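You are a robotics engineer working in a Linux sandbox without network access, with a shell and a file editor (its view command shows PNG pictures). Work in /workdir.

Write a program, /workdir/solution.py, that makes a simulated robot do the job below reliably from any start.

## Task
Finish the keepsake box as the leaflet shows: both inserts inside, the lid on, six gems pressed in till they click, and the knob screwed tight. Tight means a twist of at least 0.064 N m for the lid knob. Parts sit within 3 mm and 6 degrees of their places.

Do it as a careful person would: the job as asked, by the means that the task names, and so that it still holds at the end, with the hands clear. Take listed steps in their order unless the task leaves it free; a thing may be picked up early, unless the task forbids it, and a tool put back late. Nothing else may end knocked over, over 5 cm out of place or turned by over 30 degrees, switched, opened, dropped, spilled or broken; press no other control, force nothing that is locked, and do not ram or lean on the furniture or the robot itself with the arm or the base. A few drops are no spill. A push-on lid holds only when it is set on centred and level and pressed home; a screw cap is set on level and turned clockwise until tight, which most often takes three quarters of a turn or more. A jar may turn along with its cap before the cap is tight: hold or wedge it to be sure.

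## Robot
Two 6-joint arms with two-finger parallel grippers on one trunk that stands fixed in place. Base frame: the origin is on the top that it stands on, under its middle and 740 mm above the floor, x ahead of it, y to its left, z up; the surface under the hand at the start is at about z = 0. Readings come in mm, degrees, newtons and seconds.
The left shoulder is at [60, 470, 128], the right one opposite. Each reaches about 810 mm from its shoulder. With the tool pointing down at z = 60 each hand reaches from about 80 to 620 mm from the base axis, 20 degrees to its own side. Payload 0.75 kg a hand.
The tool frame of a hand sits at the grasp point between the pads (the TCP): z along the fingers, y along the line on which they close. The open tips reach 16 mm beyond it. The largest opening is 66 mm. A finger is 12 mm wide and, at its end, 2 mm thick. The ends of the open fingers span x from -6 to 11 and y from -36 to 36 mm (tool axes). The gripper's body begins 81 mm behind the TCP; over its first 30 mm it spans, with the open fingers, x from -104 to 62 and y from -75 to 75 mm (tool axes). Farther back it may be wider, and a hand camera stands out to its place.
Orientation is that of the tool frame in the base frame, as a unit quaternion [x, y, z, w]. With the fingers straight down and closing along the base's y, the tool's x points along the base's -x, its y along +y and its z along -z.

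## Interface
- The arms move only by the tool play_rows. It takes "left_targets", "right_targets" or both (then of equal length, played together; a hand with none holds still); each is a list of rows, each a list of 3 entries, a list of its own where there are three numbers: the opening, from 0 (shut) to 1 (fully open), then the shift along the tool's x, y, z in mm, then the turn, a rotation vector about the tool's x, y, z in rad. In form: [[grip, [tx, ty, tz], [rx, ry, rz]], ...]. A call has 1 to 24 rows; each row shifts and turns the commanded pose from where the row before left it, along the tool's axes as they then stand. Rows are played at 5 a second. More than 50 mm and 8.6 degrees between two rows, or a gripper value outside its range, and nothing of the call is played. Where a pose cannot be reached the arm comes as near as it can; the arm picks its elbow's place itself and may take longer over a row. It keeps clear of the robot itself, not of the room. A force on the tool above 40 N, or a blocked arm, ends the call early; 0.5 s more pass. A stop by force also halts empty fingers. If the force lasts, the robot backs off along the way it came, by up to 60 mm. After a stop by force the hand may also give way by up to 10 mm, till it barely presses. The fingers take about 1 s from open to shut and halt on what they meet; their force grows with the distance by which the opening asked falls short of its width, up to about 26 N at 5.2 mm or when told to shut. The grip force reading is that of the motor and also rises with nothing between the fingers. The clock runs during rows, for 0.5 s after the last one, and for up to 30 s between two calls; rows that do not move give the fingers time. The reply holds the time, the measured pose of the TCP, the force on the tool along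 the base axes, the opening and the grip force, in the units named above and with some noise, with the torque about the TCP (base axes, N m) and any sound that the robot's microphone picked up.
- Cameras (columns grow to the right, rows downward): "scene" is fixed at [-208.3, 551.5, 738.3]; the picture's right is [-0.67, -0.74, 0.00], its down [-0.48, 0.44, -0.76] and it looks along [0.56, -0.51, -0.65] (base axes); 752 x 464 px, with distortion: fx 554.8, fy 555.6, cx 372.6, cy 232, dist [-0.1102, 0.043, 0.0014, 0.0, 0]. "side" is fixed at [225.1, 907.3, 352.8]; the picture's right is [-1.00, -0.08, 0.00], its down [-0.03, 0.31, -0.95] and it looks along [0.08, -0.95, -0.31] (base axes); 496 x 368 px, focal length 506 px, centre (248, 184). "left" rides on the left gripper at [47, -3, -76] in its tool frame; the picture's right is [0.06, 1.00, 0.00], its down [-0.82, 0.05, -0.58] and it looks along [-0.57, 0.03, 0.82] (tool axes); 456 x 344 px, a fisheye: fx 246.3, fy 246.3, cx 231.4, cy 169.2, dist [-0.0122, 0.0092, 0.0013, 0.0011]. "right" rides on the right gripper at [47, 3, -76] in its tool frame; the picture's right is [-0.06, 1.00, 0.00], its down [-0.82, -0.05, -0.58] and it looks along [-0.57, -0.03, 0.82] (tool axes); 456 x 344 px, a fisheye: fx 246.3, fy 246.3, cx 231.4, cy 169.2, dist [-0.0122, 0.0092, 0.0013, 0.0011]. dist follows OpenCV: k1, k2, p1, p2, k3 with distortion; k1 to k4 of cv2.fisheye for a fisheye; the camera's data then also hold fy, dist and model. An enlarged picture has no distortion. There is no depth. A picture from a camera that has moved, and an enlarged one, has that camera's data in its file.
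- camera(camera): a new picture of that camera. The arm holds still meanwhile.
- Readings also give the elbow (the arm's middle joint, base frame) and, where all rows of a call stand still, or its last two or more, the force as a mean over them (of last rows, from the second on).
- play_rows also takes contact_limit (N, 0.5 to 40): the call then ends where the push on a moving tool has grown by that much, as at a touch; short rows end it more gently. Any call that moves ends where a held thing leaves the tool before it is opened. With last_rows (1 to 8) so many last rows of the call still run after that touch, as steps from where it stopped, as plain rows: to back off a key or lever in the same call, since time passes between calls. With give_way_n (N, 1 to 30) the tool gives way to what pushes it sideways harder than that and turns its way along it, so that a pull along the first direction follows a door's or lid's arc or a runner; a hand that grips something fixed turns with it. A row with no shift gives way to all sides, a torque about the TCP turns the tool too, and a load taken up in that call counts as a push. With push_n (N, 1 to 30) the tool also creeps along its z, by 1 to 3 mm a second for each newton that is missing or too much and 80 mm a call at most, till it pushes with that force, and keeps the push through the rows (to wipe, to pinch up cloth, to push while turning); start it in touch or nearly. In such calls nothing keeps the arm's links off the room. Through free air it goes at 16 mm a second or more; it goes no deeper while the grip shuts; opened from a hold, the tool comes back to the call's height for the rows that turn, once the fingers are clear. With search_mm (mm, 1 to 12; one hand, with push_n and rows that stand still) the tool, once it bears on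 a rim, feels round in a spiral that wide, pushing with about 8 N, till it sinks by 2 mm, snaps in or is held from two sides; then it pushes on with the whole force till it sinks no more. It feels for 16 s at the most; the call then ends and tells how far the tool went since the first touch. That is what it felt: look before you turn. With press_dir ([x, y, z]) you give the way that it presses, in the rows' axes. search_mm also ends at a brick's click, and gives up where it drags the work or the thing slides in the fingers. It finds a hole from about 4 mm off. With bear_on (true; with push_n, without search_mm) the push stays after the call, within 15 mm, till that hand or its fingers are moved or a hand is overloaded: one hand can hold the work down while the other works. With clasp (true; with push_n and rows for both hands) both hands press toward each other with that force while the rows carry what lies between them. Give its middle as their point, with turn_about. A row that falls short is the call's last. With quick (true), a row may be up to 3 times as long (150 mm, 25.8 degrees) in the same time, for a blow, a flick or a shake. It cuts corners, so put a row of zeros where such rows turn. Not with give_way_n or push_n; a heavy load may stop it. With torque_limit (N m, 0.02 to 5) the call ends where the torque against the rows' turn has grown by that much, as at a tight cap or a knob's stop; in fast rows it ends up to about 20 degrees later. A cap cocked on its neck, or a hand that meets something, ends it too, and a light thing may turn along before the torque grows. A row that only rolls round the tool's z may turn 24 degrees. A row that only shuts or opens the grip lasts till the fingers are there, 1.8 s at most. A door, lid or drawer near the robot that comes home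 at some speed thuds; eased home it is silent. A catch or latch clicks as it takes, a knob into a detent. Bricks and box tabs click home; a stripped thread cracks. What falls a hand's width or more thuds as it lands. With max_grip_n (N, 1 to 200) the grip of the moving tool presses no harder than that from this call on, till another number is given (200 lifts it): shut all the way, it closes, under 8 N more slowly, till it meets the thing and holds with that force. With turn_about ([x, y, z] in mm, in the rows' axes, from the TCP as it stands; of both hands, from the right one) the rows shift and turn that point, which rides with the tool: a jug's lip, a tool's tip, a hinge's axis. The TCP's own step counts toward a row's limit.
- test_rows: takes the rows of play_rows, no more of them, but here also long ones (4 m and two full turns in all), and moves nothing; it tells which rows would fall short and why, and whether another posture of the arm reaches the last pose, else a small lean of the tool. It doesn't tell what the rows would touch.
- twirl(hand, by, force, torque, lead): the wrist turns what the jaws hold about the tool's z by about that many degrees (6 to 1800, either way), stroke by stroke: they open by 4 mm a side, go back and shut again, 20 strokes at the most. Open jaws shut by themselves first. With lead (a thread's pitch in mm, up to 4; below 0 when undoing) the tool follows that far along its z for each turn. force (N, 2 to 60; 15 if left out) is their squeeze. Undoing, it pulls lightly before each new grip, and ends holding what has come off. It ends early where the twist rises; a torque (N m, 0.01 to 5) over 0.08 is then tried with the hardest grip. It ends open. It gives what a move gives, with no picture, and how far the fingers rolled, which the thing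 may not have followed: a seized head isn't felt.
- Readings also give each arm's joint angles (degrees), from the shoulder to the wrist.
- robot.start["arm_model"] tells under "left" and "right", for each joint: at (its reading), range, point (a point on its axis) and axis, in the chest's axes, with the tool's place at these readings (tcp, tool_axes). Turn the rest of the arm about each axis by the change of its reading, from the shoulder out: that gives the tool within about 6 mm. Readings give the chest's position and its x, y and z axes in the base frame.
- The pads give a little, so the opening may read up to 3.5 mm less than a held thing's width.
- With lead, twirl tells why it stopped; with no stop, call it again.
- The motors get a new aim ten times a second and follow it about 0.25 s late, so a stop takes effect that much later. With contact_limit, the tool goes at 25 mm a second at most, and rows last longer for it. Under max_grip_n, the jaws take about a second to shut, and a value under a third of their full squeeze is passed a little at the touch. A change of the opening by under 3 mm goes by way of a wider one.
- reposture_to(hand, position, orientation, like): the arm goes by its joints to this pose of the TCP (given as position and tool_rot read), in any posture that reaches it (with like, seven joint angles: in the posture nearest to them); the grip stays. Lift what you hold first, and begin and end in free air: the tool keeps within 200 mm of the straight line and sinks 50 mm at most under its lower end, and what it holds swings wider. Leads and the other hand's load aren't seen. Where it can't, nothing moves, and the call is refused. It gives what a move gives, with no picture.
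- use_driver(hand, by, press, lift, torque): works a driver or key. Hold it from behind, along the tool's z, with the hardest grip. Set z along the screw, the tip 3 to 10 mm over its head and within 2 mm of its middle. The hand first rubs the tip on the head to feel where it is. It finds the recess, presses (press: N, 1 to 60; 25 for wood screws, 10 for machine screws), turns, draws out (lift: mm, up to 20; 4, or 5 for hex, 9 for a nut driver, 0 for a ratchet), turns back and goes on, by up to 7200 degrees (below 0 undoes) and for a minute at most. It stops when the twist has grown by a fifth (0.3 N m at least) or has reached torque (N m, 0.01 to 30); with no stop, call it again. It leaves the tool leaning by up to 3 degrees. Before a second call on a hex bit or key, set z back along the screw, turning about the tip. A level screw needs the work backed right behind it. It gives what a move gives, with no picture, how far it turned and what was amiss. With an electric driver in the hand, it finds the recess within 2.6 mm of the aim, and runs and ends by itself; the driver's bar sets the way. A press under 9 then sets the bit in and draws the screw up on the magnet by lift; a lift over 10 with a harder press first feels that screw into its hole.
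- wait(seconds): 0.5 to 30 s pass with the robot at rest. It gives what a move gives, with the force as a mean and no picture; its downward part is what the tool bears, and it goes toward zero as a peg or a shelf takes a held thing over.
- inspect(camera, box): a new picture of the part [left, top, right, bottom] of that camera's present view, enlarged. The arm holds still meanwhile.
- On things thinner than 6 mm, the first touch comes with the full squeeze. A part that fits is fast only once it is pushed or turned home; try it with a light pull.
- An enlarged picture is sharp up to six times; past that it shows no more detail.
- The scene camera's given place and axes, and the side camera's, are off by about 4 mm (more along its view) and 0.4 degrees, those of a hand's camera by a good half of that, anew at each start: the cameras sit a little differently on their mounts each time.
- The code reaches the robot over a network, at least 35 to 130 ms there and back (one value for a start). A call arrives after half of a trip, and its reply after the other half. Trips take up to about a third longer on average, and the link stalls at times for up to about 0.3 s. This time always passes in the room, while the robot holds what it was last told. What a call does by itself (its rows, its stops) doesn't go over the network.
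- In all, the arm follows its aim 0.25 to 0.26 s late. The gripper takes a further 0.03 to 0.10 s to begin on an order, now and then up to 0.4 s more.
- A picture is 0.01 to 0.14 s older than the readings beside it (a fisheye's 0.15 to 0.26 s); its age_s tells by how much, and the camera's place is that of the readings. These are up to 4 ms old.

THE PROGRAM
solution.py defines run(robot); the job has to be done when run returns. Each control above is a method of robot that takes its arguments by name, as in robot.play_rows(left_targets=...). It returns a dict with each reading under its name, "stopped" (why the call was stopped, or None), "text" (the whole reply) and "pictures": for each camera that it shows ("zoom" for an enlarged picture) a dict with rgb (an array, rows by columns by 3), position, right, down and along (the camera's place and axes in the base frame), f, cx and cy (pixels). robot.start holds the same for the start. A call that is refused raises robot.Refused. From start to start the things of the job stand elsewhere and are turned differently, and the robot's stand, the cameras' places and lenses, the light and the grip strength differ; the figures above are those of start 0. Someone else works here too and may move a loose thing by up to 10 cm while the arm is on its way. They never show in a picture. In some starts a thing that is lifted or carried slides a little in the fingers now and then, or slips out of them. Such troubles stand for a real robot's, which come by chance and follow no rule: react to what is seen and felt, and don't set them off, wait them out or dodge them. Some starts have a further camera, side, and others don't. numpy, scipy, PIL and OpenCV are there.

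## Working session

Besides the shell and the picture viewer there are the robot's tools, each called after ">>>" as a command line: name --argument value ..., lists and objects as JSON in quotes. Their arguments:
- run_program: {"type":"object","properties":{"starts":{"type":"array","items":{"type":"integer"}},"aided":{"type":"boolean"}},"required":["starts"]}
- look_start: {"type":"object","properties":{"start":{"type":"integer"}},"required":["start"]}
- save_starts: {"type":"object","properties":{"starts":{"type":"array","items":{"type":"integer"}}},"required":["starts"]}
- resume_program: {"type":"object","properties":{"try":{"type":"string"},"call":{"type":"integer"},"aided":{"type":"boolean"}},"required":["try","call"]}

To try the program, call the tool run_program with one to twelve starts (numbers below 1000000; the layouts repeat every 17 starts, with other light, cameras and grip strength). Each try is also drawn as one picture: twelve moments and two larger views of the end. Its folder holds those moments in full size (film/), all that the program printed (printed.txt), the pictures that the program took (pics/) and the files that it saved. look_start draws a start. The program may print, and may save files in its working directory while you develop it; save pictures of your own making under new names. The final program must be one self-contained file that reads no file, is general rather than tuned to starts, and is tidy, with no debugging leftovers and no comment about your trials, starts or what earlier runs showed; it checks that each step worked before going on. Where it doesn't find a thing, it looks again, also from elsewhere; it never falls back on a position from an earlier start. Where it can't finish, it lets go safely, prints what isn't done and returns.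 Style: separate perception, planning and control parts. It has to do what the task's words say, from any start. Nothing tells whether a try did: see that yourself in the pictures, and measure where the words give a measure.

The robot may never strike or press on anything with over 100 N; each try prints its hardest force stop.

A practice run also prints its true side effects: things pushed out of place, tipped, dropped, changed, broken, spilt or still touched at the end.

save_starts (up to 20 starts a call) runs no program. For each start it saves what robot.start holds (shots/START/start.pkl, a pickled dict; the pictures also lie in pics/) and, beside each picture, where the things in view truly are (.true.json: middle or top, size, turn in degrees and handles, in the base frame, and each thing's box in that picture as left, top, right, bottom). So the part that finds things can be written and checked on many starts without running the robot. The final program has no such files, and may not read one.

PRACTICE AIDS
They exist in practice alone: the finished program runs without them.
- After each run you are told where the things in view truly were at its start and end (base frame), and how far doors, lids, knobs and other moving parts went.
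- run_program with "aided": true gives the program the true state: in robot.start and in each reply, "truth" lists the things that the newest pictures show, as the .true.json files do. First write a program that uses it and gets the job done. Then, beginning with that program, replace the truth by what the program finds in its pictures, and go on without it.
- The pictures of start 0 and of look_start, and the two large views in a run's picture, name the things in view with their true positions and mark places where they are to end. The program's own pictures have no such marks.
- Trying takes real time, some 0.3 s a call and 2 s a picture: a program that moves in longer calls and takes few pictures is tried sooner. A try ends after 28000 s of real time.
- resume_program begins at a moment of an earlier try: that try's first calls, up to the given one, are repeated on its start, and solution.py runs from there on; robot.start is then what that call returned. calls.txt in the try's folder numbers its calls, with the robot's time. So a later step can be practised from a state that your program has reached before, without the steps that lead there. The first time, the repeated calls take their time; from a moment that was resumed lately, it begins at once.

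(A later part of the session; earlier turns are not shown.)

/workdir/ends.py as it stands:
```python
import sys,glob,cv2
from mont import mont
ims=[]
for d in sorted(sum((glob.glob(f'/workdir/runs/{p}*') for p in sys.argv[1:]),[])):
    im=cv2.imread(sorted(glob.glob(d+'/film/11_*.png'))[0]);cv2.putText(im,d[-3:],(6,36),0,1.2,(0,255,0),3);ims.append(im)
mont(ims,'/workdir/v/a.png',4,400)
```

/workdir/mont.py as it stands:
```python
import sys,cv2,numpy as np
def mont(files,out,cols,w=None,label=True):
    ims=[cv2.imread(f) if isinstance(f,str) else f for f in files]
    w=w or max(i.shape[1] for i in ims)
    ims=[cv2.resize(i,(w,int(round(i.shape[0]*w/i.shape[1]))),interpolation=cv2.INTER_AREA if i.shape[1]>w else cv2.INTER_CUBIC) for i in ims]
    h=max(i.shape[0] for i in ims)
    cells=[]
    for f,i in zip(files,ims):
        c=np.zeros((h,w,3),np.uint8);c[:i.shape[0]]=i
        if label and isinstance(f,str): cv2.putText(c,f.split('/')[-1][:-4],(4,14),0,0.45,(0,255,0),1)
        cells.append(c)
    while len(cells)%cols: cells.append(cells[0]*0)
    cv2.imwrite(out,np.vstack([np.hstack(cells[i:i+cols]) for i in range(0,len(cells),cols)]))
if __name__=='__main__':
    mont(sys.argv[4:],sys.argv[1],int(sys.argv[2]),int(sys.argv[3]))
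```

```bash
cd /workdir && rm -f v/a.png && python3 ends.py 044 && cat upics.py && ls runs/044_start429 runs/044_start429/film && ls runs/044_start429/pics | wc -l
```

```text
# montage of an unaided run's pictures: python3 upics.py RUN t0 t1 [cols w]
import sys,glob,json,cv2,numpy as np
from mont import mont
def listing(run):
    d=glob.glob(f'/workdir/runs/{run}*')[0]
    calls=[l.split() for l in open(d+'/calls.txt')];calls=[c for c in calls if c[-1] in('camera','inspect')]
    P=sorted(p for p in glob.glob(d+'/pics/*.png') if '/000_' not in p)
    return [(int(c[0]),float(c[1]),p) for c,p in zip(calls,P)]
if __name__=='__main__':
    L=[x for x in listing(sys.argv[1]) if float(sys.argv[2])<=x[1]<=float(sys.argv[3]) and ('zoom' in x[2] or len(sys.argv)>6)]
    ims=[]
    for n,t,p in L:
        im=(255*(cv2.imread(p)/255.)**.8).astype(np.uint8);im=cv2.resize(im,(340,int(340*im.shape[0]/im.shape[1])));cv2.putText(im,f'{n} {t:.0f}s',(4,20),0,.6,(0,255,0),2);ims.append(im)
        j=json.load(open(p[:-4]+'.json'));print(n,t,np.round(j['position']),np.round(j['along'],2))
    mont(ims,'/workdir/v/a.png',int(sys.argv[4]) if len(sys.argv)>4 else 4,int(sys.argv[5]) if len(sys.argv)>5 else 320)
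runs/044_start429:
calls.txt
film
film.png
pics
printed.txt
solution.py

runs/044_start429/film:
00_0s.png
01_41s.png
02_98s.png
03_157s.png
04_228s.png
05_322s.png
06_448s.png
07_622s.png
08_813s.png
09_1010s.png
10_1185s.png
11_1375s.png
362
```

View /workdir/runs/044_start429/film.png

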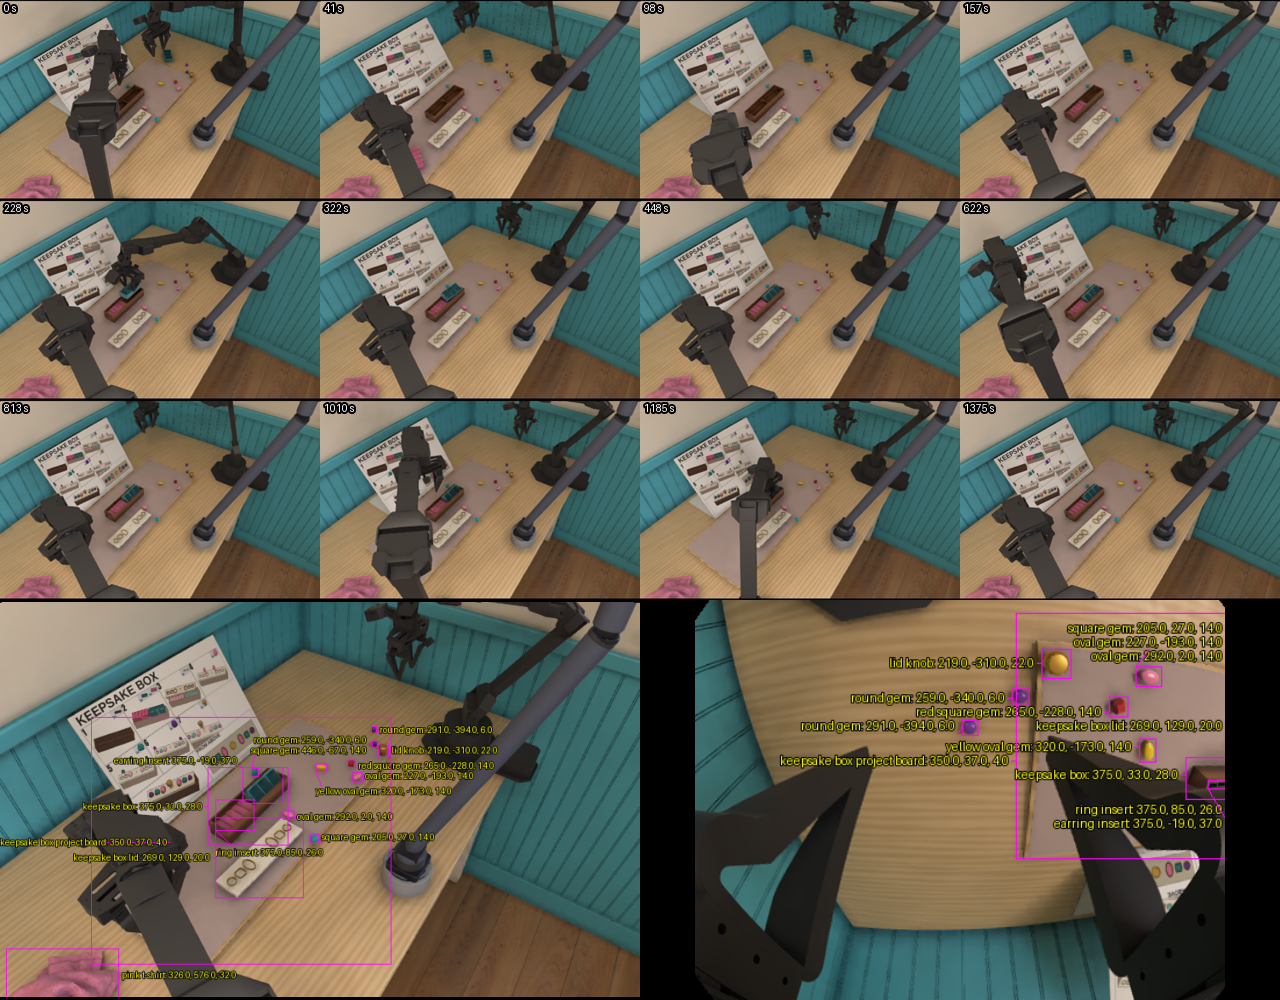

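View /workdir/v/a.png

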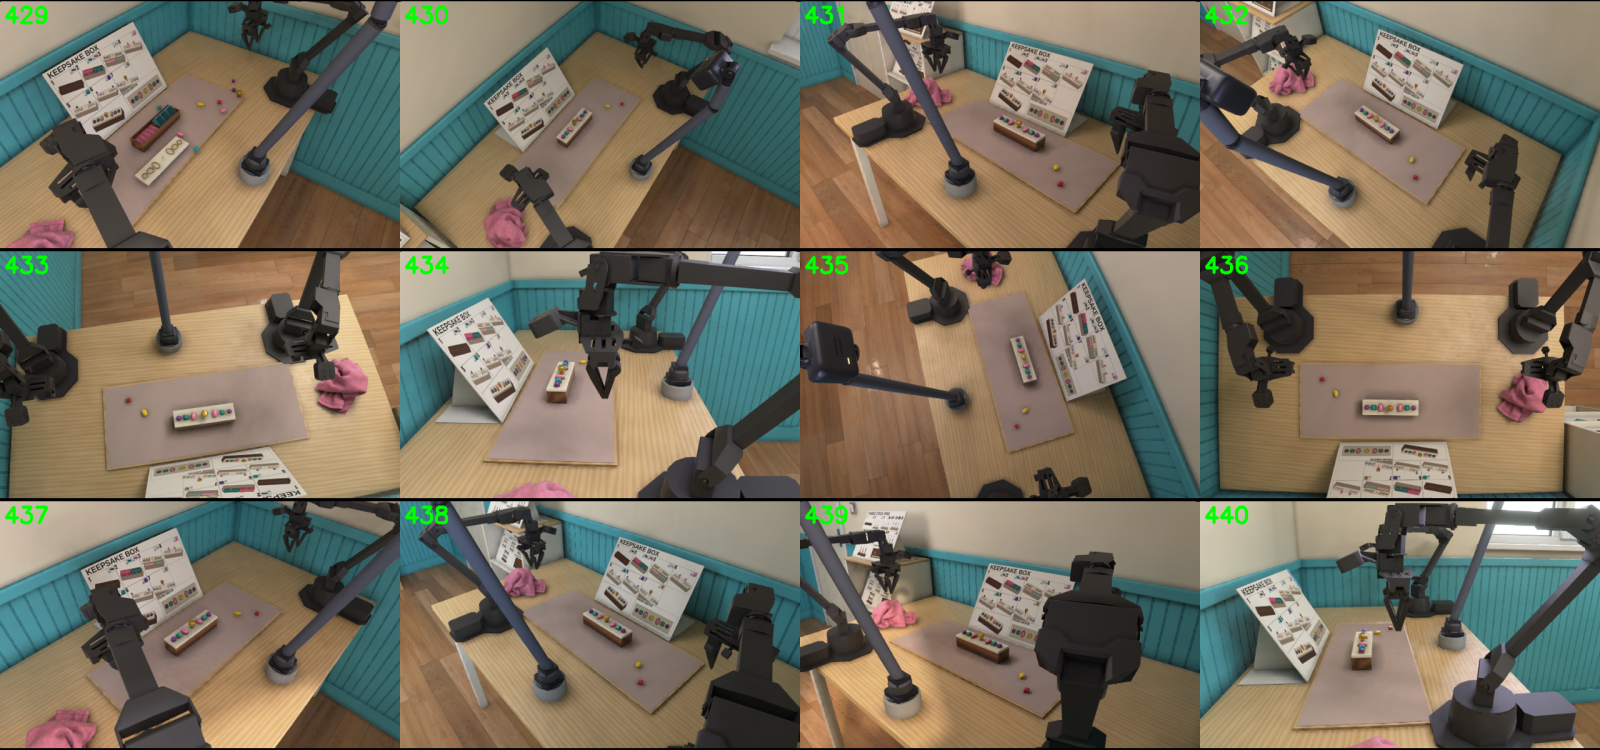

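```bash
cd /workdir && sed -n 60,260p runs/044_start429/calls.txt | cut -c1-110 | awk '{printf "%s | ", $0; if(NR%4==0) print ""}'; cat runs/044_start429/printed.txt | head -5
```

```text
60 141.2 s play_rows | 61 143.2 s play_rows | 62 147.6 s play_rows | 63 147.7 s inspect | 
64 151.2 s play_rows | 65 151.3 s inspect | 66 157.1 s play_rows | 67 158.7 s play_rows | 
68 161.9 s play_rows | 69 162.0 s inspect | 70 168.4 s play_rows | 71 168.5 s inspect | 
72 174.1 s play_rows | 73 176.7 s play_rows | 74 176.8 s inspect | 75 181.1 s play_rows | 
76 184.3 s play_rows | 77 187.5 s play_rows | 78 187.6 s inspect | 79 190.9 s play_rows | 
80 194.1 s play_rows | 81 197.3 s play_rows | 82 200.5 s play_rows | 83 202.5 s play_rows | 
84 204.3 s play_rows | 85 205.9 s play_rows | 86 207.4 s play_rows | 87 209.6 s play_rows | 
88 209.7 s inspect | 89 215.3 s play_rows | 90 217.8 s play_rows | 91 221.8 s play_rows | 
92 225.0 s play_rows | 93 225.1 s inspect | 94 228.5 s play_rows | 95 231.7 s play_rows | 
96 234.8 s play_rows | 97 238.0 s play_rows | 98 240.0 s play_rows | 99 241.6 s play_rows | 
100 243.1 s play_rows | 101 245.1 s play_rows | 102 246.7 s play_rows | 103 248.3 s play_rows | 
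104 249.9 s play_rows | 105 251.7 s play_rows | 106 253.4 s play_rows | 107 254.8 s play_rows | 
108 256.4 s play_rows | 109 258.4 s play_rows | 110 264.0 s play_rows | 111 265.6 s play_rows | 
112 265.7 s inspect | 113 271.0 s play_rows | 114 271.1 s inspect | 115 273.2 s play_rows | 
116 278.4 s play_rows | 117 281.8 s play_rows | 118 281.9 s camera | 119 286.4 s play_rows | 
120 286.7 s camera | 121 289.3 s play_rows | 122 289.4 s camera | 123 292.0 s play_rows | 
124 292.1 s camera | 125 297.0 s play_rows | 126 297.1 s camera | 127 302.5 s play_rows | 
128 303.7 s play_rows | 129 307.1 s play_rows | 130 307.2 s camera | 131 311.6 s play_rows | 
132 311.6 s camera | 133 314.3 s play_rows | 134 314.3 s camera | 135 316.9 s play_rows | 
136 317.0 s camera | 137 321.8 s play_rows | 138 321.9 s camera | 139 335.2 s play_rows | 
140 340.6 s play_rows | 141 341.7 s play_rows | 142 341.8 s inspect | 143 347.3 s play_rows | 
144 350.3 s play_rows | 145 350.4 s inspect | 146 355.0 s play_rows | 147 355.1 s inspect | 
148 361.2 s play_rows | 149 366.7 s play_rows | 150 370.9 s play_rows | 151 373.1 s play_rows | 
152 374.8 s play_rows | 153 376.4 s play_rows | 154 379.4 s play_rows | 155 381.0 s play_rows | 
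156 382.6 s play_rows | 157 384.2 s play_rows | 158 385.8 s play_rows | 159 387.4 s play_rows | 
160 390.1 s play_rows | 161 395.7 s play_rows | 162 397.9 s play_rows | 163 397.9 s inspect | 
164 403.4 s play_rows | 165 407.0 s play_rows | 166 407.1 s inspect | 167 409.2 s play_rows | 
168 414.6 s play_rows | 169 415.6 s play_rows | 170 415.7 s camera | 171 420.1 s play_rows | 
172 420.2 s camera | 173 422.8 s play_rows | 174 423.0 s camera | 175 425.6 s play_rows | 
176 425.7 s camera | 177 430.5 s play_rows | 178 430.6 s camera | 179 435.6 s play_rows | 
180 440.9 s play_rows | 181 440.9 s camera | 182 445.3 s play_rows | 183 445.4 s camera | 
184 448.0 s play_rows | 185 448.1 s camera | 186 450.7 s play_rows | 187 450.8 s camera | 
188 455.6 s play_rows | 189 455.7 s camera | 190 468.5 s play_rows | 191 472.7 s play_rows | 
192 472.7 s inspect | 193 477.0 s play_rows | 194 477.1 s inspect | 195 482.9 s play_rows | 
196 484.1 s play_rows | 197 484.1 s inspect | 198 487.2 s play_rows | 199 491.6 s play_rows | 
200 496.0 s play_rows | 201 496.1 s camera | 202 500.5 s play_rows | 203 500.6 s camera | 
204 503.1 s play_rows | 205 503.2 s camera | 206 506.1 s play_rows | 207 506.1 s camera | 
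208 511.0 s play_rows | 209 511.0 s camera | 210 516.5 s play_rows | 211 520.9 s play_rows | 
212 521.0 s camera | 213 525.4 s play_rows | 214 525.5 s camera | 215 528.1 s play_rows | 
216 528.2 s camera | 217 531.0 s play_rows | 218 531.0 s camera | 219 535.9 s play_rows | 
220 536.0 s camera | 221 549.5 s play_rows | 222 554.6 s play_rows | 223 554.7 s inspect | 
224 559.0 s play_rows | 225 559.0 s inspect | 226 564.8 s play_rows | 227 564.9 s inspect | 
228 569.6 s play_rows | 229 573.8 s play_rows | 230 577.0 s play_rows | 231 579.3 s play_rows | 
232 581.5 s play_rows | 233 583.1 s play_rows | 234 585.7 s play_rows | 235 587.3 s play_rows | 
236 588.9 s play_rows | 237 590.5 s play_rows | 238 592.0 s play_rows | 239 594.6 s play_rows | 
240 600.1 s play_rows | 241 600.2 s inspect | 242 604.5 s play_rows | 243 604.5 s inspect | 
244 606.7 s play_rows | 245 612.2 s play_rows | 246 613.6 s play_rows | 247 617.0 s play_rows | 
248 617.1 s camera | 249 621.6 s play_rows | 250 621.7 s camera | 251 624.3 s play_rows | 
252 624.4 s camera | 253 627.0 s play_rows | 254 627.1 s camera | 255 631.9 s play_rows | 
256 632.0 s camera | 257 637.5 s play_rows | 258 638.6 s play_rows | 259 642.1 s play_rows | 
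260 642.1 s camera | Fitting the earring insert: the earring insert isn't in its seat.
Fitting the earring insert: the earring insert isn't in its seat.
Fitting the earring insert: what was taken for the earring insert is something else, or lies upside down.
Fitting the earring insert: the earring insert isn't in its seat.
Fitting the earring insert: what was taken for the earring insert is something else, or lies upside down.
```

```bash
cd /workdir && rm -f v/a.png && python3 upics.py 044_start429 160 410 4 400
```

```text
69 162.0 [ 365. -398.  184.] [ 0.57 -0.01 -0.82]
71 168.5 [371. -68. 190.] [ 0.04  0.56 -0.83]
74 176.8 [ 390. -361.  151.] [ 0.4  -0.45 -0.8 ]
78 187.6 [ 391. -364.  122.] [ 0.43 -0.45 -0.78]
88 209.7 [ 388. -365.  138.] [ 0.36 -0.46 -0.81]
93 225.1 [370. -48. 168.] [ 0.05  0.57 -0.82]
112 265.7 [352.   0. 183.] [ 0.42 -0.44 -0.79]
114 271.1 [246. -88. 161.] [ 0.77  0.41 -0.49]
142 341.8 [386.  -8. 196.] [-0.53 -0.16 -0.83]
145 350.4 [ 269. -125.  162.] [ 0.61  0.61 -0.5 ]
147 355.1 [320. -32. 221.] [ 0.58  0.13 -0.8 ]
163 397.9 [398. -23. 193.] [-0.55  0.25 -0.8 ]
166 407.1 [267.  97. 166.] [ 0.62 -0.6  -0.51]
```

View /workdir/v/a.png

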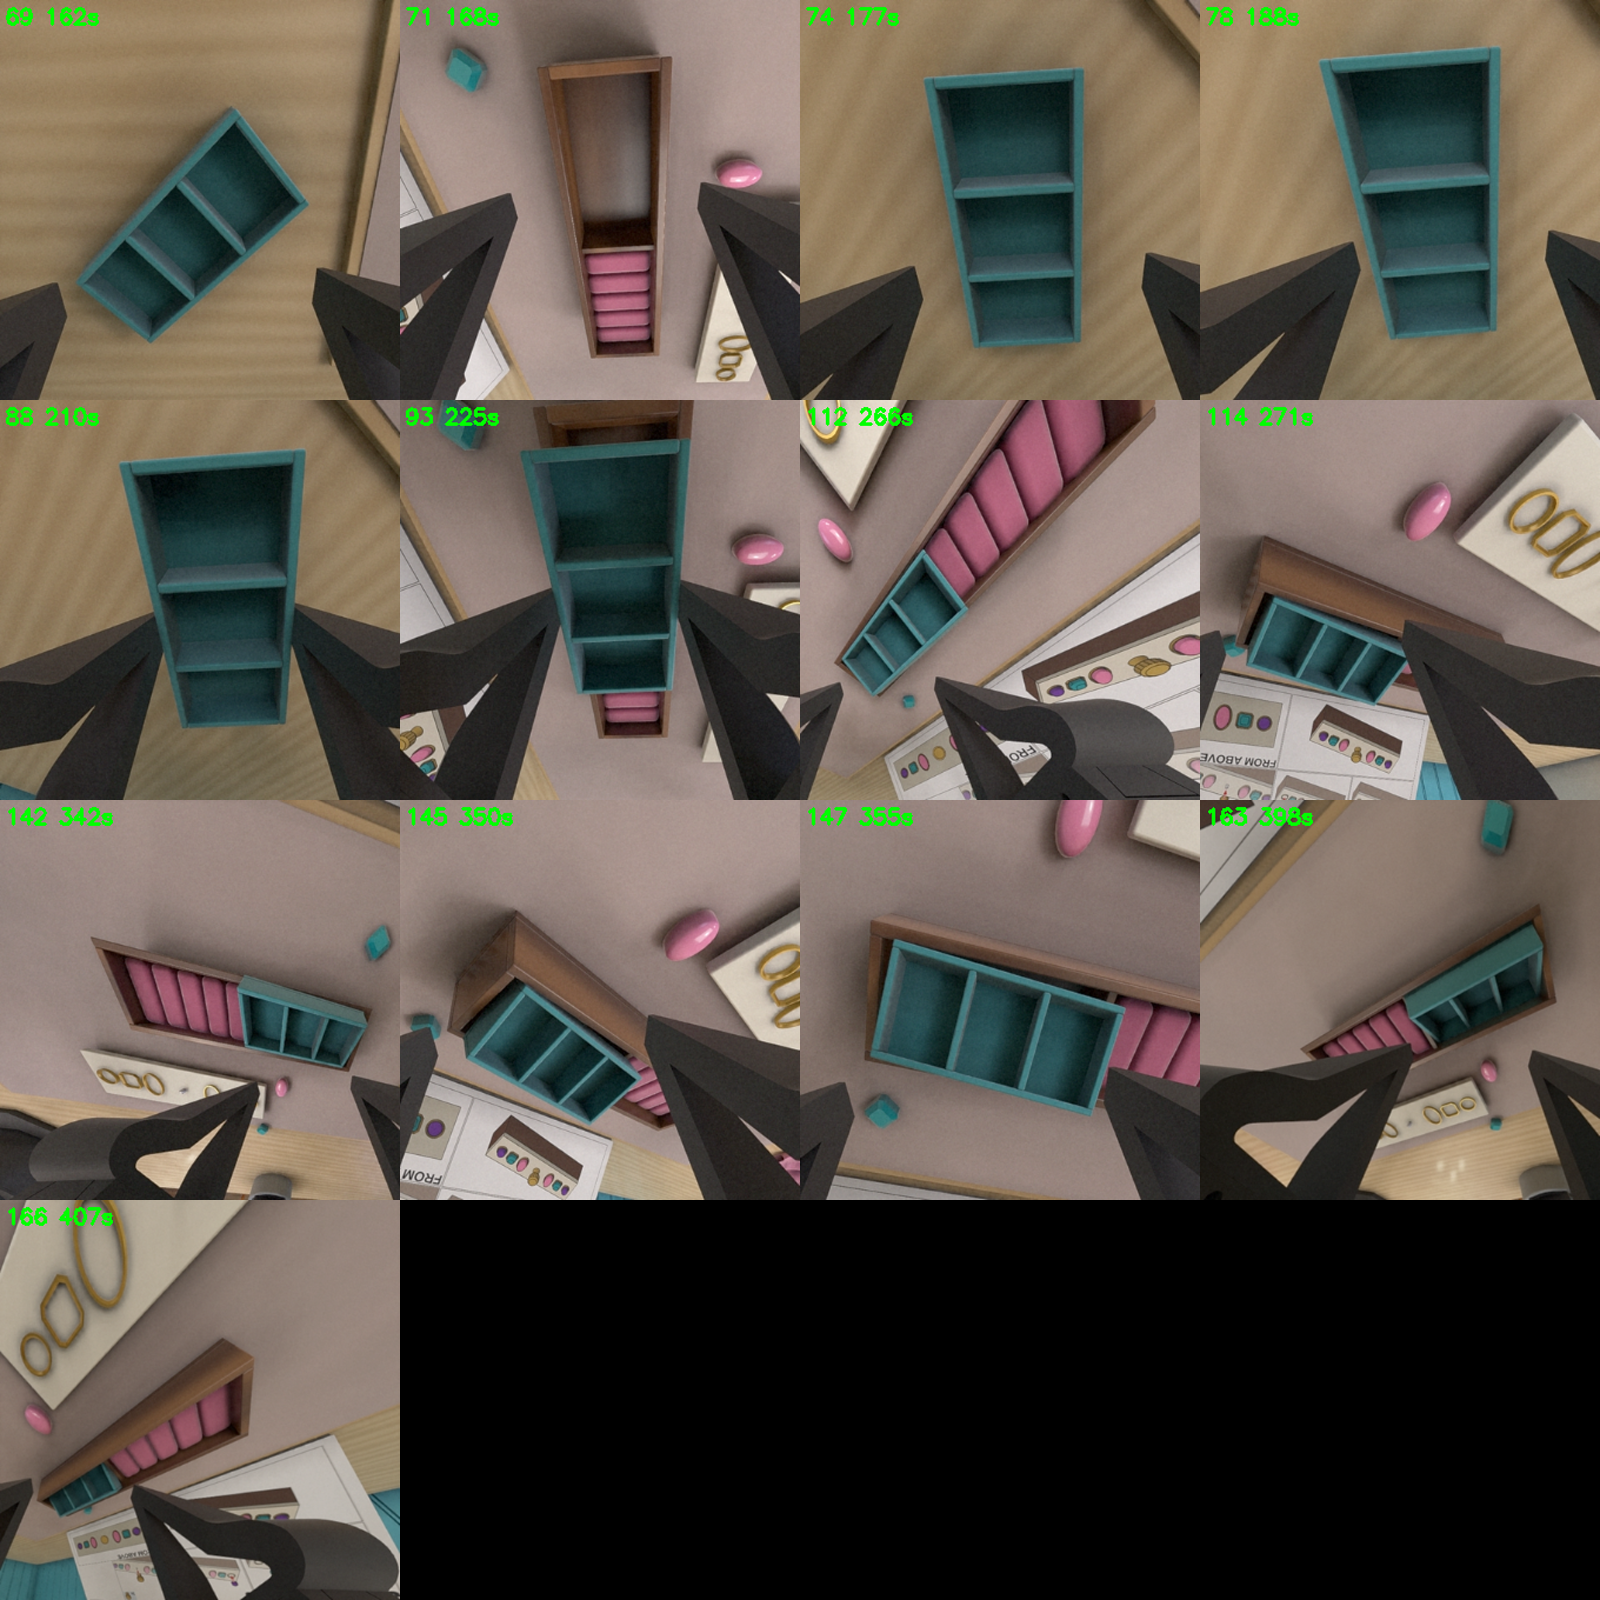

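```bash
cd /workdir && cat src/m_arm.py; cat dev.py | head -70
```

```text
# ======================================================================================
# Control: one arm
# ======================================================================================

class Load:
    """A part in a hand. hold: the tool's pose in the part's frame; origin: where the tool picked it up."""

    def __init__(self, part, grasp, hold, origin, width):
        self.part, self.grasp, self.hold, self.origin, self.width = part, grasp, hold, origin, width


class Arm:
    """Moves one arm by joint angles. The motors' model makes the rows; the calibrated one places the tool."""

    SHAKE = np.array([0.4, 0.6, -0.6, 0.35, 0.35, 0.5])
    FRICTION = np.array([0.25, 0.6, 0.45, 0.2, 0.2, 0.2])
    SHOULDER, ROLL = np.eye(6)[1], np.eye(6)[5]
    SHOULDER_LAG = 0.0016  # degrees for each mm of reach
    ROLL_FRICTION = 0.12  # N m
    YIELD = np.array([0, 0.216, 0.252, 0, 0, 0])  # degrees for each newton on a lever of 1 m

    def __init__(self, robot, side):
        self.robot, self.side = robot, side
        self.motors, self.model = Kinematics(robot.start, side), Kinematics(robot.start, side)
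        self.lens = View(robot.start["pictures"][side])
        self.load, self.parked, self.settled, self.clicks = None, False, False, 0
        self.barred, self.twists = [], [self.ROLL_FRICTION] * 7
        self.read(robot.start)
        self.aim, self.opening = self.q.copy(), FULL_OPENING

    def read(self, reply):
        side = self.side
        angles = self.motors.from_readings(reply[side + "_joint angles"])
        tool = pose(Rotation.from_quat(reply[side + "_tool_rot"]).as_matrix(), reply[side + "_position"])
        solved = self.motors.solve(tool, near=angles)
        self.q = solved if solved is not None and np.abs(solved - angles).max() < 1 else angles
        self.width, self.push = reply[side + "_grip_width"], reply[side + "_wrist_force"][2]
        self.twist = -np.dot(reply[side + "_moment"], tool[:3, 2])

    def call(self, control, **arguments):
        """Uses one of the robot's controls. Counts the gems that are heard to click home, less those that pop out."""
        try:
            reply = control(**arguments)
        except self.robot.Refused as refusal:
            raise Setback(f"a call was refused ({refusal})") from refusal
        heard = str(reply.get("heard"))
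        self.clicks += heard.count("snap") + heard.count("click") - heard.count("pop")
        note("REPLY", self.side, reply.get("heard"), reply.get("stopped"), [l for l in reply["text"].split("\n") if "reach" in l or "leant" in l]) if reply.get("heard") or reply.get("stopped") or "out of reach" in reply["text"] or "leant" in reply["text"] else None
        return reply

    @property
    def tool(self):
        return self.model.tool(self.q)

    def play(self, path, **options):
        """Goes through a list of joint angles; tells whether it was stopped.

        A goal that proves out of reach, or blocked, is barred from later plans. A load that is lost is a setback.
        """
        poses = [self.motors.tool(q) for q in [self.aim, *path]]
        steps = [inverse(before) @ after for before, after in zip(poses, poses[1:])]
        rows = [[self.opening / FULL_OPENING, step[:3, 3].tolist(), difference(step, np.eye(4))[3:].tolist()]
                for step in steps]
        self.settled = False
        for first in range(0, len(rows), 24):
            reply = self.call(self.robot.play_rows, **{self.side + "_targets": rows[first:first + 24]}, **options)
            self.read(reply)
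            short = "out of reach" in reply["text"] or "leant on" in reply["text"]
            self.barred += [path[-1]] * short
            stopped = short or bool(reply["stopped"])
            self.aim = self.q.copy() if stopped else np.array(path[:first + 24][-1])
            self.check_load(gone="left the tool" in str(reply["stopped"]))
            if stopped:
                return True
        return False

    def check_load(self, gone):
        """Keeps the load's pose up to date. One that has slipped but is still pinched stays a load, to be put down."""
        load = self.load
        if load:
            load.part.place = self.tool @ inverse(load.hold)
            if gone or self.width < load.width - 4:
                load.width, self.load = self.width, None if gone or self.width < 3 else load
                raise Setback(f"the {load.part.kind.name} slipped {'in' if self.load else 'out of'} the fingers")

    def joints(self, tool):
        q = self.model.solve(tool)
        if q is None or self.model.room(q) < 0:
            raise Setback("a pose is out of reach")
        return q

    def move(self, *tools, pace=30.0):
        """Goes straight through these poses and comes to rest."""
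        path = [self.aim]
        for tool in tools:
            path += self.model.line(path[-1], self.joints(tool), pace)
        if self.play(path[1:] + path[-1:] * 2):
            raise Setback("the hand was stopped on its way")

    def rise(self, height, pace=15.0):
        self.move(raised(self.model, self.model.tool(self.aim), self.tool[2, 3] + height), pace=pace)

    def settle(self, q):
        """Comes to these joint angles more closely than friction allows, by a shaking that dies away."""
        path = self.model.line(self.aim, q) if np.abs(q - self.aim).max() > 1.5 else []
        if self.play(path + [q + self.SHAKE * size * (-1) ** n for n, size in enumerate(np.linspace(3, 0, 11))] + [q, q]):
            raise Setback("the hand was stopped on its way")
        self.aim, self.settled = self.q.copy(), True

    def poise(self, tool, height, tolerance):
        """Settles so that turning the shoulder alone takes the tool down, by about this height, to the pose."""
        q = self.joints(tool)
        goal = q + self.SHOULDER * height / self.model.jacobian(q, tool[:3, 3])[2, 1]
        for attempt in range(7):
            if self.settled and self.miss(tool) < tolerance * (1 + attempt / 7):
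                break
            if attempt > 1:
                self.aim += (goal - self.q) * (attempt - 1) / attempt
            self.settle(goal)
        note("poised", attempt, self.miss(tool), d6(self.model.tool(self.landing(tool)), tool)[3:])

    def landing(self, tool):
        """The joint angles at which the shoulder alone brings the TCP to the height of the pose."""
        q = self.q.copy()
        for _ in range(3):
            here = self.model.tool(q)[:3, 3]
            q[1] += (tool[2, 3] - here[2]) / self.model.jacobian(q, here)[2, 1]
        return q

    def miss(self, tool):
        """By how much the hand would miss the pose if it were lowered from here; 3 degrees count as 1 mm."""
        error = difference(self.model.tool(self.landing(tool)), tool)
        return max(np.linalg.norm(error[:3]), np.degrees(np.linalg.norm(error[3:])) / 3)

    def lower(self, tool, free=False):
        """Turns the shoulder till the TCP is as low as the pose; returns the height left.

        Friction holds the other joints meanwhile. After a settling, the first part of the way takes up the lag.
        It ends early at a gem's click, or where the hand stays behind: on a free way, only if it is also pushed back.
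        """
        clicks = self.clicks
        for _ in range(6 if free else 4):
            height, change = (self.tool - tool)[2, 3], (self.landing(tool) - self.q)[1]
            if height < 0.7 or self.clicks != clicks:
                break
            lagging = self.settled
            if lagging:
                change = 0.55 * change + self.SHOULDER_LAG * np.linalg.norm(tool[:2, 3] - self.model.shoulder[:2])
            stopped = self.glide(self.SHOULDER * change, 3 + int(height / 8))
            behind = not lagging and (self.tool - tool)[2, 3] > 0.6 * height
            if stopped or behind and (self.push > 11 if free else height > 3):
                break
        return (self.tool - tool)[2, 3]

    def glide(self, change, rows, **options):
        """Changes the joints' aims evenly, and rests."""
        return self.play([self.aim + change * min(row / rows, 1) for row in range(1, rows + 3)], **options)

    def slide(self, tool):
        """Moves by a few mm to a pose, or against what is in the way; each joint is led by what its friction takes."""
        goal = self.joints(tool)
        self.glide(goal + self.FRICTION * np.tanh((goal - self.q) / 0.2) - self.aim, 5)
        note("slid", d6(self.tool, tool))
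        for _ in range(3):
            if np.linalg.norm((self.tool - tool)[:2, 3]) > 1.5:
                self.glide(0.8 * (goal - self.q), 3)
                note("slid", d6(self.tool, tool))

    def bearing(self, newtons):
        """By how much the joints' aims must lie beyond a thing to press straight down on it with this force."""
        return self.YIELD * newtons * -np.degrees(self.model.jacobian(self.q, self.tool[:3, 3])[2]) / 1000

    def press(self, forces, enough=lambda: False):
        """Presses straight down with each force in turn, till it is enough, and eases off again."""
        start, bearing = self.aim.copy(), self.bearing(1.0)
        for newtons in forces:
            if enough():
                break
            if self.glide(start + bearing * newtons - self.aim, 3):
                return
            note("pressed", newtons, self.tool[:3, 3])
        if not np.array_equal(start, self.aim):
            self.glide(start - self.aim, 3)

    def draw(self, way, newtons):
        """Bears down and moves sideways."""
        bearing, change = self.bearing(newtons), self.joints(shift(*way) @ self.tool) - self.q
        if not (self.glide(bearing, 3) or self.glide(change, 10)):
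            self.glide(-bearing, 3)

    def screw(self, end, newtons, twist):
        """Bears down and rolls the wrist clockwise to an angle, never back.

        It ends early, and says so, once the twist has three times running been about so much above its usual value.
        """
        bearing, tight = self.bearing(newtons), False
        self.glide(bearing, 3)
        while self.aim[5] < end - 1 and not tight:
            rising = self.twists[-1] - np.median(self.twists) > 0.6 * twist
            if self.glide(self.ROLL * min(8 if rising else 27, end - self.aim[5]), 3):
                raise Setback("the hand was stopped while turning")
            note("roll", self.q[5], self.twist, self.width, False)
            self.twists.append(self.twist)
            excess = self.twists[-3:] - np.median(self.twists)
            tight = excess.min() > 0.6 * twist and excess.mean() > twist
        self.glide(-bearing, 3)
        return tight

    def feel_in(self, newtons):
        """Presses down and feels round in a spiral till the load sinks into place."""
        self.play([self.aim] * 10, push_n=newtons, search_mm=5, press_dir=(-self.tool[2, :3]).tolist())
        self.aim = self.q.copy()

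    def grip(self, opening, **options):
        self.load, self.opening = None, float(np.clip(opening, 0, FULL_OPENING))
        self.play([self.aim] * 3, **options)

    def let_go(self, opening):
        """Opens the fingers and rises; at first by the shoulder alone, which doesn't make the hand stray sideways."""
        self.grip(opening)
        self.glide(self.SHOULDER * 20 / self.model.jacobian(self.q, self.tool[:3, 3])[2, 1], 3)
        self.rise(30)

    def look(self, points=None):
        """A picture from the hand: all of it, or enlarged to these points and 20 mm round them."""
        if points is None:
            reply = self.call(self.robot.camera, camera=self.side)
        else:
            self.lens.camera = self.tool @ self.model.mount
            pixels, pad = self.lens.pixels(points), 20 * self.lens.scale(np.mean(points, axis=0))
            low = np.clip(pixels.min(axis=0) - pad, 0, self.lens.size - 40)
            box = np.r_[low, np.clip(pixels.max(axis=0) + pad, low + 40, self.lens.size)]
            reply = self.call(self.robot.inspect, camera=self.side, box=box.astype(int).tolist())
        return HandView(reply["pictures"][self.side if points is None else "zoom"], self.model, self.q, self.width)
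import glob,sys,pickle,json,os
for _f in sorted(glob.glob('/workdir/src/[a-y]_*.py')):
    exec(compile(open(_f).read(),_f,'exec'),globals())
np.set_printoptions(precision=2,suppress=True,linewidth=170)
def start(s): return pickle.load(open(f'/workdir/shots/{s}/start.pkl','rb'))
def readpose(r,s): return pose(Rotation.from_quat(r[s+'_tool_rot']).as_matrix(),r[s+'_position'])
from mont import mont
def draw(view,shape,place,im=None,col=(0,255,0),screens=(),up=1):
    if im is None:
        im=np.ascontiguousarray(view.rgb[:,:,::-1].astype(np.uint8))
        if up!=1: im=cv2.resize(im,None,fx=up,fy=up,interpolation=cv2.INTER_CUBIC)
    eye=apply(inverse(place),view.eye)
    for pts,d,w in shape.contours(eye,5/view.scale(place[:3,3])/up):
        if not len(pts): continue
        P=apply(place,pts);keep=view.sees(P,screens)
        for u,v in (view.pixels(P)[keep]+0.5)*up-0.5:
            if 0<=u<im.shape[1]-1 and 0<=v<im.shape[0]-1: im[int(round(v)),int(round(u))]=col
    return im
S9=[23,25,26,28,30,31,33,18]
def log9(s): return pickle.load(open(f'/workdir/runs/009_start{s}/log.pkl','rb'))
def picof(e): return list(e['r']['pictures'].values())[0]

def handviews(s):
    st,L=log9(s);M={side:Kinematics(st,side) for side in('left','right')};V=[]
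    for e in L:
        if e.get('pic'):
            v=HandView(picof(e),M[e['side']],e['q'],e['last'][e['side']+'_grip_width']);v.tag=e['tag'];v.thing=e.get('thing');v.side=e['side'];V.append(v)
    return st,M,V,L[-1]['things']
def load(run):
    d=glob.glob(f'/workdir/runs/{run}*')[0];st,C=pickle.load(open(d+'/log.pkl','rb'))
    for n,kw,r in C:
        if isinstance(r,dict):
            for p in r['pictures'].values(): p['rgb']=cv2.imdecode(p['rgb'],1)
    return st,C
def pics(run,ns,cols=4,w=340,gamma=.8):
    st,C=load(run);ims=[]
    for n in ns:
        while not C[n-1][2]['pictures']: n+=1
        im=np.ascontiguousarray((255*(list(C[n-1][2]['pictures'].values())[0]['rgb'][:,:,::-1]/255.)**gamma).astype(np.uint8));cv2.putText(im,str(n),(4,20),0,.7,(0,255,0),2);ims.append(im)
    mont(ims,'/workdir/v/a.png',cols,w)
def extra(r): return [l for l in r['text'].split('\n') if not l.startswith(('left_','right_','chest','time','left joints','right joints'))]
def track(st,C):
    """yield (n, side, kw, r, commanded q, read q) by integrating the rows"""
    K={s:Kinematics(st,s) for s in('left','right')};T={s:readpose(st,s) for s in K}
    for i,(n,kw,r) in enumerate(C):
        for s in K:
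            if s+'_targets' in kw and isinstance(r,dict):
                for g,t,w in kw[s+'_targets']: T[s]=T[s]@pose(Rotation.from_rotvec(w).as_matrix(),t)
                q=K[s].solve(readpose(r,s),near=K[s].from_readings(r[s+'_joint angles']))
                if r['stopped'] or 'push_n' in kw or 'out of reach' in r['text']: T[s]=readpose(r,s)
                yield i+1,s,kw,r,K[s].solve(T[s],near=q),q
S16=[40,42,43,45,48,50]
def run16(s):
    st,C=load(f'016_start{s}');OUT,cal,truths,off=pickle.load(open(f'/workdir/runs/016_start{s}/out.pkl','rb'))
    M={side:Kinematics(st,side) for side in('left','right')}
    for k,m in M.items(): m.offsets,m.mount=cal[k]
    V=[]
    for tag,n,side,q,w,t in OUT:
        v=HandView(list(C[n-1][2]['pictures'].values())[0],M[side],q,w);v.tag=tag;v.t=t;v.side=side;V.append(v)
    return st,C,M,V,truths,off
def bgr(v,g=.8): return np.ascontiguousarray((255*(v.rgb[:,:,::-1]/255.)**g).astype(np.uint8))
VERB=[0]
def note(*a):
    if VERB[0]: print('   #',*[('%.2f'%x if isinstance(x,float) else x) for x in a])
def kname(n): return {'keepsake box':'box','keepsake box lid':'lid','lid knob':'knob','keepsake box project board':'board','keepsake box leaflet':'leaflet','yellow oval gem':'spare yellow gem','red square gem':'spare red gem'}.get(n,n)
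def d6(a,b): d=difference(a,b);d[3:]=np.degrees(d[3:]);return d
class Run:
    """logged run with per-look state: r.view(n), r.scene(n), r.truth(n), r.looks(by)"""
    def __init__(s,name):
        s.dir=sorted(glob.glob(f'/workdir/runs/{name}*'))[0];s.st,s.C=pickle.load(open(s.dir+'/log.pkl','rb'));s.S=pickle.load(open(s.dir+'/state.pkl','rb'));s.name=s.dir.split('/')[-1];s.M={}
```

```bash
cd /workdir && awk '/PLAN the earring/{f=1} f{print; c++} c>32{exit}' runs/043_start194/notes.txt | cut -c1-170; grep -n "insert\|BOX\b" src/e_parts.py | cut -c1-190
```

```text
72 PLAN the earring insert right 0 12 True 11.89 [321.1   34.5   13.75] 0.12
75 fit box 0.81 0.76 220 [-0.56  3.91  1.36  0.05  0.17  0.45]
78 fit earring insert 0.82 0.76 282 [-0.83  0.01  0.38 -0.66 -0.18  0.06]
79 poised 1 1.77 [ 0.25 -0.08 -0.11]
80 fit earring insert 0.76 0.70 566 [-0.16  0.2   0.16  0.34  0.04 -0.02]
83 poised 3 0.39 [ 0.21  0.07 -0.1 ]
85 lowered [ 0.17  0.89  0.3   0.3  -0.03 -0.31]
86 gripped 44.60 46.00
88 fit earring insert 0.79 0.70 264 [-0.36  0.31  0.44 -0.27 -0.3   0.2 ]
88 hold [ 0.93 -0.19 -0.08  0.66  0.23 -0.42] 44.60
88 route 1.76 14.94
92 poised 2 1.14 [-0.06 -0.22 -0.47]
93 fit earring insert 0.88 0.83 264 [-0.1  -0.03 -0.05 -0.17 -0.25 -0.17]
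93 hold [ 0.89 -0.29 -0.03  0.38  0.06 -0.31] 44.60
93 fit box 0.76 0.69 245 [-0.17  0.17  0.37  0.25  0.1   0.08]
99 poised 6 0.65 [ 0.11 -0.05 -0.11]
101 entry [-0.16 -0.98 -0.28  0.02  0.13 -0.07]
102 sunk [ 0.32 -0.4  -1.97 -0.48  0.3  -0.08]
103 slid [-1.45  1.14  1.72  0.26  0.03 -0.19]
104 slid [-1.44  0.85  1.83  0.42  0.   -0.04]
105 slid [-1.71 -0.73  1.62  0.02  0.09  0.05]
106 slid [-1.21 -0.72  1.96  0.11  0.14  0.23]
112 down [ 1.26 -0.38  1.75 -0.61  0.22  0.3 ]
121 tie [0.48 0.5 ] [ -4.07 -11.75  -0.48] [ -1.48 -14.34  -0.16]
121 seated earring insert [0.41] 0.49999997
121 SEATED? the earring insert False [315.0, 29.0, 47.0] 11 90.00
121 SETBACK the earring insert the earring insert isn't in its seat
145 work 0.54 0.48 [316.7   74.4    8.05] -89.88
145 found earring insert 0.67 [318.  26.  36.]
145 found lid 0.50 [358. 370.   4.]
145 found square gem 0.95 [200. 164.   4.]
145 found oval gem 0.93 [158.  40.   4.]
145 found square gem 0.93 [ 170. -204.    4.]
196:BOX = Tray((210, 58, 40), 5.0, BROWN, [((-2, 2), 30)])
218:    LEAST = {"lid": (0.52, 0.52), "earring insert": (0.4, 0.6)}
278:    Kind("box", BOX, "box and inserts", 180), Kind("lid", LID, "cream", 180, LID_PLUG + 3.0),
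279:    Kind("ring insert", RING_INSERT, "pink", 180, 14.0), Kind("earring insert", EARRING_INSERT, "teal", 180, 15.0),
```

```bash
cd /workdir && export OMP_NUM_THREADS=1 && sed -n 70,110p dev.py; sed -n 186,282p src/e_parts.py | cut -c1-170; grep -n "STEPS\b" -A16 src/k_plan.py | head -60
```

```text
        s.dir=sorted(glob.glob(f'/workdir/runs/{name}*'))[0];s.st,s.C=pickle.load(open(s.dir+'/log.pkl','rb'));s.S=pickle.load(open(s.dir+'/state.pkl','rb'));s.name=s.dir.split('/')[-1];s.M={}
    def looks(s,by): return [n for n,e in s.S.items() if e['by']==by]
    def view(s,n):
        e=s.S[n]
        if e['by']=='survey':
            later=[x for k,x in s.S.items() if k>n and x['side']==e['side'] and x['work']];c=later[0] if later else e
        else: c=e
        key=(e['side'],c['offsets'].tobytes())
        if key not in s.M: m=s.M[key]=Kinematics(s.st,e['side']);m.offsets,m.mount=c['offsets'],c['mount'];m.balance=s.balance(e['side'],m)
        p=list(s.C[n-1][2]['pictures'].values())[0]
        return HandView({**p,'rgb':cv2.imdecode(p['rgb'],1)},s.M[key],e['q'],e['width'])
    def raw(s,n,m):
        e=s.S[n];p=list(s.C[n-1][2]['pictures'].values())[0]
        return HandView({**p,'rgb':cv2.imdecode(p['rgb'],1)},m,e['q'],e['width'])
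    def balance(s,side,m):
        B=s.__dict__.setdefault('B',{})
        if side not in B:
            c=[x for x in s.S.values() if x['side']==side and x['work']];k=Kinematics(s.st,side)
            if c: k.offsets,k.mount=c[0]['offsets'],c[0]['mount']
            vs=[s.raw(n,k) for n in s.looks('survey') if s.S[n]['work'] is None and s.S[n]['side']==side][:5]
            calibrate_colours(vs)
            b=[x['board'] for x in s.S.values() if x['work']]
            if b: calibrate_colours(vs,Thing(KINDS['board'],b[0]))
            B[side]=k.balance
        return B[side]
    def scene(s,n):
        e=s.S[n];sc=Scene()
        if e['work']:
            sc.work=Thing(KINDS[e['work'][0]],e['work'][1].copy());sc.board=Thing(KINDS['board'],e['board']);sc.leaflet=Thing(KINDS['leaflet'],e['leaflet'])
        sc.fitted=[x for x in STEPS if x.label in e['fitted']];sc.loose=[Thing(KINDS[k],p.copy()) for k,p in e['loose']];return sc
    def truth(s,n,name=None): return [t for t in s.C[n-1][2].get('truth',[]) if name is None or kname(t['name'])==name]
    def notes(s,a,b):
        for l in open(s.dir+'/notes.txt'):
            if a<=int(l.split()[0])<=b: print(' '.join(l.split())[:150])
    def show(s,ns,cols=4,w=340):
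        ims=[]
        for n in ns:
            while n not in s.S: n+=1
            im=bgr(s.view(n));cv2.putText(im,str(n),(4,20),0,.7,(0,255,0),2);ims.append(im)
        mont(ims,'/workdir/v/a.png',cols,w)
def runs(prefix): return [Run(d.split('/')[-1]) for d in sorted(glob.glob(f'/workdir/runs/{prefix}*')) if os.path.exists(d+'/state.pkl')]
                for points, along, colour in super().contours(eye, spacing)]


TIPS = shift(3, 0, 16)
FINGER = finger((5.2, 0, 0), (5.2, 1.6, 0), (15.2, 1.5, 30), (13.2, 11.4, 30), (29, 4, 72), (25, 27, 72))
LID_PLUG, LID_TOP, BEZEL_HEIGHT = 6.0, 14.7, 3.75
BEZEL_AT = {"oval": 36.2, "square": 62.3, "round": 87.4}
BOARD = Shape([block((-355, 355), (-145, 145), (-0.1, 0))], MAUVE, 6.0)
BOARD_TOP, BOARD_HALF = 8.0, np.array([360.0, 150.0])
BOARD_SLAB = block((-360, 360), (-150, 150), (-BOARD_TOP, 0))
BOX = Tray((210, 58, 40), 5.0, BROWN, [((-2, 2), 30)])
LID = lid_shape()
RING_INSERT = RingInsert()
EARRING_INSERT = Tray((96, 46, 22), 2.8, TEAL, [((-17, -15), 20), ((15, 17), 20)])
OVAL = Shape([dome(13.5, 8)], PINK)
SQUARE = SquareGem(TEAL)
ROUND = Shape([dome(7.3, 7.3)], PURPLE)
KNOB = knob_shape()
LEAFLET = Shape([stack((rectangle((-210, 210), (0, 195)), 0), (rectangle((-210, 210), (139, 145)), 265))], CREAM)


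def fingers(tool, width):
    return [(FINGER, tool @ TIPS @ turn("z", angle) @ shift(0, width / 2, 0) @ inverse(TIPS)) for angle in (0, 180)]


class Kind:
    """A sort of thing. period: the turn that leaves it alike.

    It is held at the height pinch above its foot, with the fingertips reaching so far beyond that.
    A fit of its outline with less support than least, or than least_clear in a clear view, is taken for something else.
    """

    LEAST = {"lid": (0.52, 0.52), "earring insert": (0.4, 0.6)}

    def __init__(self, name, shape, hue, period, pinch=0.0, beyond=0.0):
        self.name, self.shape, self.hue, self.period, self.pinch, self.beyond = name, shape, hue, period, pinch, beyond
        underside = shape.vertices[shape.vertices[:, 2] < shape.vertices[:, 2].min() + 0.01]
        self.hull = Solid(np.vstack([shape.vertices, underside * [1, 1, 0]]))
        self.low, self.high = self.hull.vertices.min(axis=0), self.hull.vertices.max(axis=0)
        self.size, self.middle = self.high - self.low, (self.low + self.high) / 2
        self.small = bool(self.size[0] < 40)
        self.least, self.least_clear = self.LEAST.get(name, (0.22, 0.35) if self.small else (0.4, 0.4))

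    def rim(self, place):
        """Points all round the thing, low down."""
        corners = np.array(rectangle((self.low[0], self.high[0]), (self.low[1], self.high[1])))
        return apply(place, along_polygon(np.c_[corners, np.full(4, 5.0)], corners, 6.0)[0])

    def radii(self, ways):
        """How far it is from the middle to the surface in each of these directions."""
        rates = np.maximum(ways @ self.hull.planes[:, :3].T, 1e-9)
        return (-(self.hull.planes @ np.r_[self.middle, 1]) / rates).min(axis=1)

    @cached_property
    def skin(self):
        """Points on the thing's surface, taken from its middle: of a large one, on its underside and low on its sides."""
        if self.small:
            ways = unit(np.random.default_rng(0).normal(size=(300, 3)))
            return np.vstack([ways * self.radii(ways)[:, None], self.hull.vertices - self.middle])
        layers = [(5.5, 0), (2.5, LID_PLUG), (0, LID_PLUG)] if self.name == "lid" else [(0, 0), (0, 7), (0, 14)]
        grids = [np.meshgrid(*[np.linspace(-half, half, int(half / 1.6)) for half in self.high[:2] - inset], z)
                 for inset, z in layers]
        return np.vstack([np.stack(grid, -1).reshape(-1, 3) for grid in grids]) - self.middle

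    def turns(self):
        return [turn("z", angle) for angle in range(0, 360, self.period)]

    def laid(self, attitude, spot):
        """The pose in this attitude with the middle over a spot, and the lowest point as high as that spot."""
        lowest = apply(attitude, self.hull.vertices)[:, 2].min()
        return shift(*(spot - np.r_[apply(attitude, self.middle)[:2], lowest])) @ attitude


class Thing:
    def __init__(self, kind, place):
        self.kind, self.shape, self.place = kind, kind.shape, place

    @property
    def points(self):
        return apply(self.place, self.kind.hull.vertices)

    @property
    def middle(self):
        return apply(self.place, self.kind.middle)

    @property
    def screen(self):
        return self.kind.hull, self.place


KINDS = {kind.name: kind for kind in [
    Kind("board", BOARD, "board", 180), Kind("leaflet", LEAFLET, "cream", 360),
    Kind("box", BOX, "box and inserts", 180), Kind("lid", LID, "cream", 180, LID_PLUG + 3.0),
    Kind("ring insert", RING_INSERT, "pink", 180, 14.0), Kind("earring insert", EARRING_INSERT, "teal", 180, 15.0),
    Kind("oval gem", OVAL, "pink", 180, 5.0), Kind("square gem", SQUARE, "teal", 90, 5.0),
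    Kind("round gem", ROUND, "purple", 15, 5.0), Kind("knob", KNOB, "gold", 15, 21.5, 6.5),
    Kind("spare yellow gem", OVAL, "yellow", 180), Kind("spare red gem", SQUARE, "red", 90)]}
21:STEPS = [Step("the ring insert", "ring insert", shift(-51, 0, 5), 35.0, 13.0),
22-         Step("the earring insert", "earring insert", shift(51, 0, 5), 35.0, 14.0),
23-         Step("the lid", "lid", LID_SEAT, LID_PLUG, LID_PLUG),
24-         *[Step(f"the {side} {cut} gem", f"{cut} gem", shift(end * at, 0, LID_TOP) @ turn("z", 90), *[BEZEL_HEIGHT] * 2)
25-           for cut, at in BEZEL_AT.items() for side, end in (("left", -1), ("right", 1))],
26-         Step("the knob", "knob", shift(0, 0, LID_TOP), 9.0, 6.0)]
27-
28-
29-def hand_points():
30-    """Points on one shut finger, and on the gripper's body with its cameras, in the tool frame."""
31-    back = np.r_[0:30:4, 30:73:7]
32-    half, inner, outer = (np.interp(back, (0, 30, 72), row) for row in ((5.2, 15.2, 29), (0, 1.5, 4), (1.6, 11.4, 27)))
33-    blade = np.vstack([np.c_[half * share, y, -back] for share in np.linspace(-1, 1, 5) for y in (inner, outer)])
34-    blocks = [((-30, 30), (-75, 75), (-111, -81)), ((30, 64), (-20, 20), (-111, -66)),
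35-              ((-106, -30), (-30, 30), (-150, -92)), ((-50, 50), (-45, 45), (-230, -111))]
36-    grids = [np.meshgrid(*[np.linspace(a, b, 2 + (b - a) // 22) for a, b in ranges]) for ranges in blocks]
37-    return apply(TIPS, blade), np.vstack([np.stack(grid, -1).reshape(-1, 3) for grid in grids])
```

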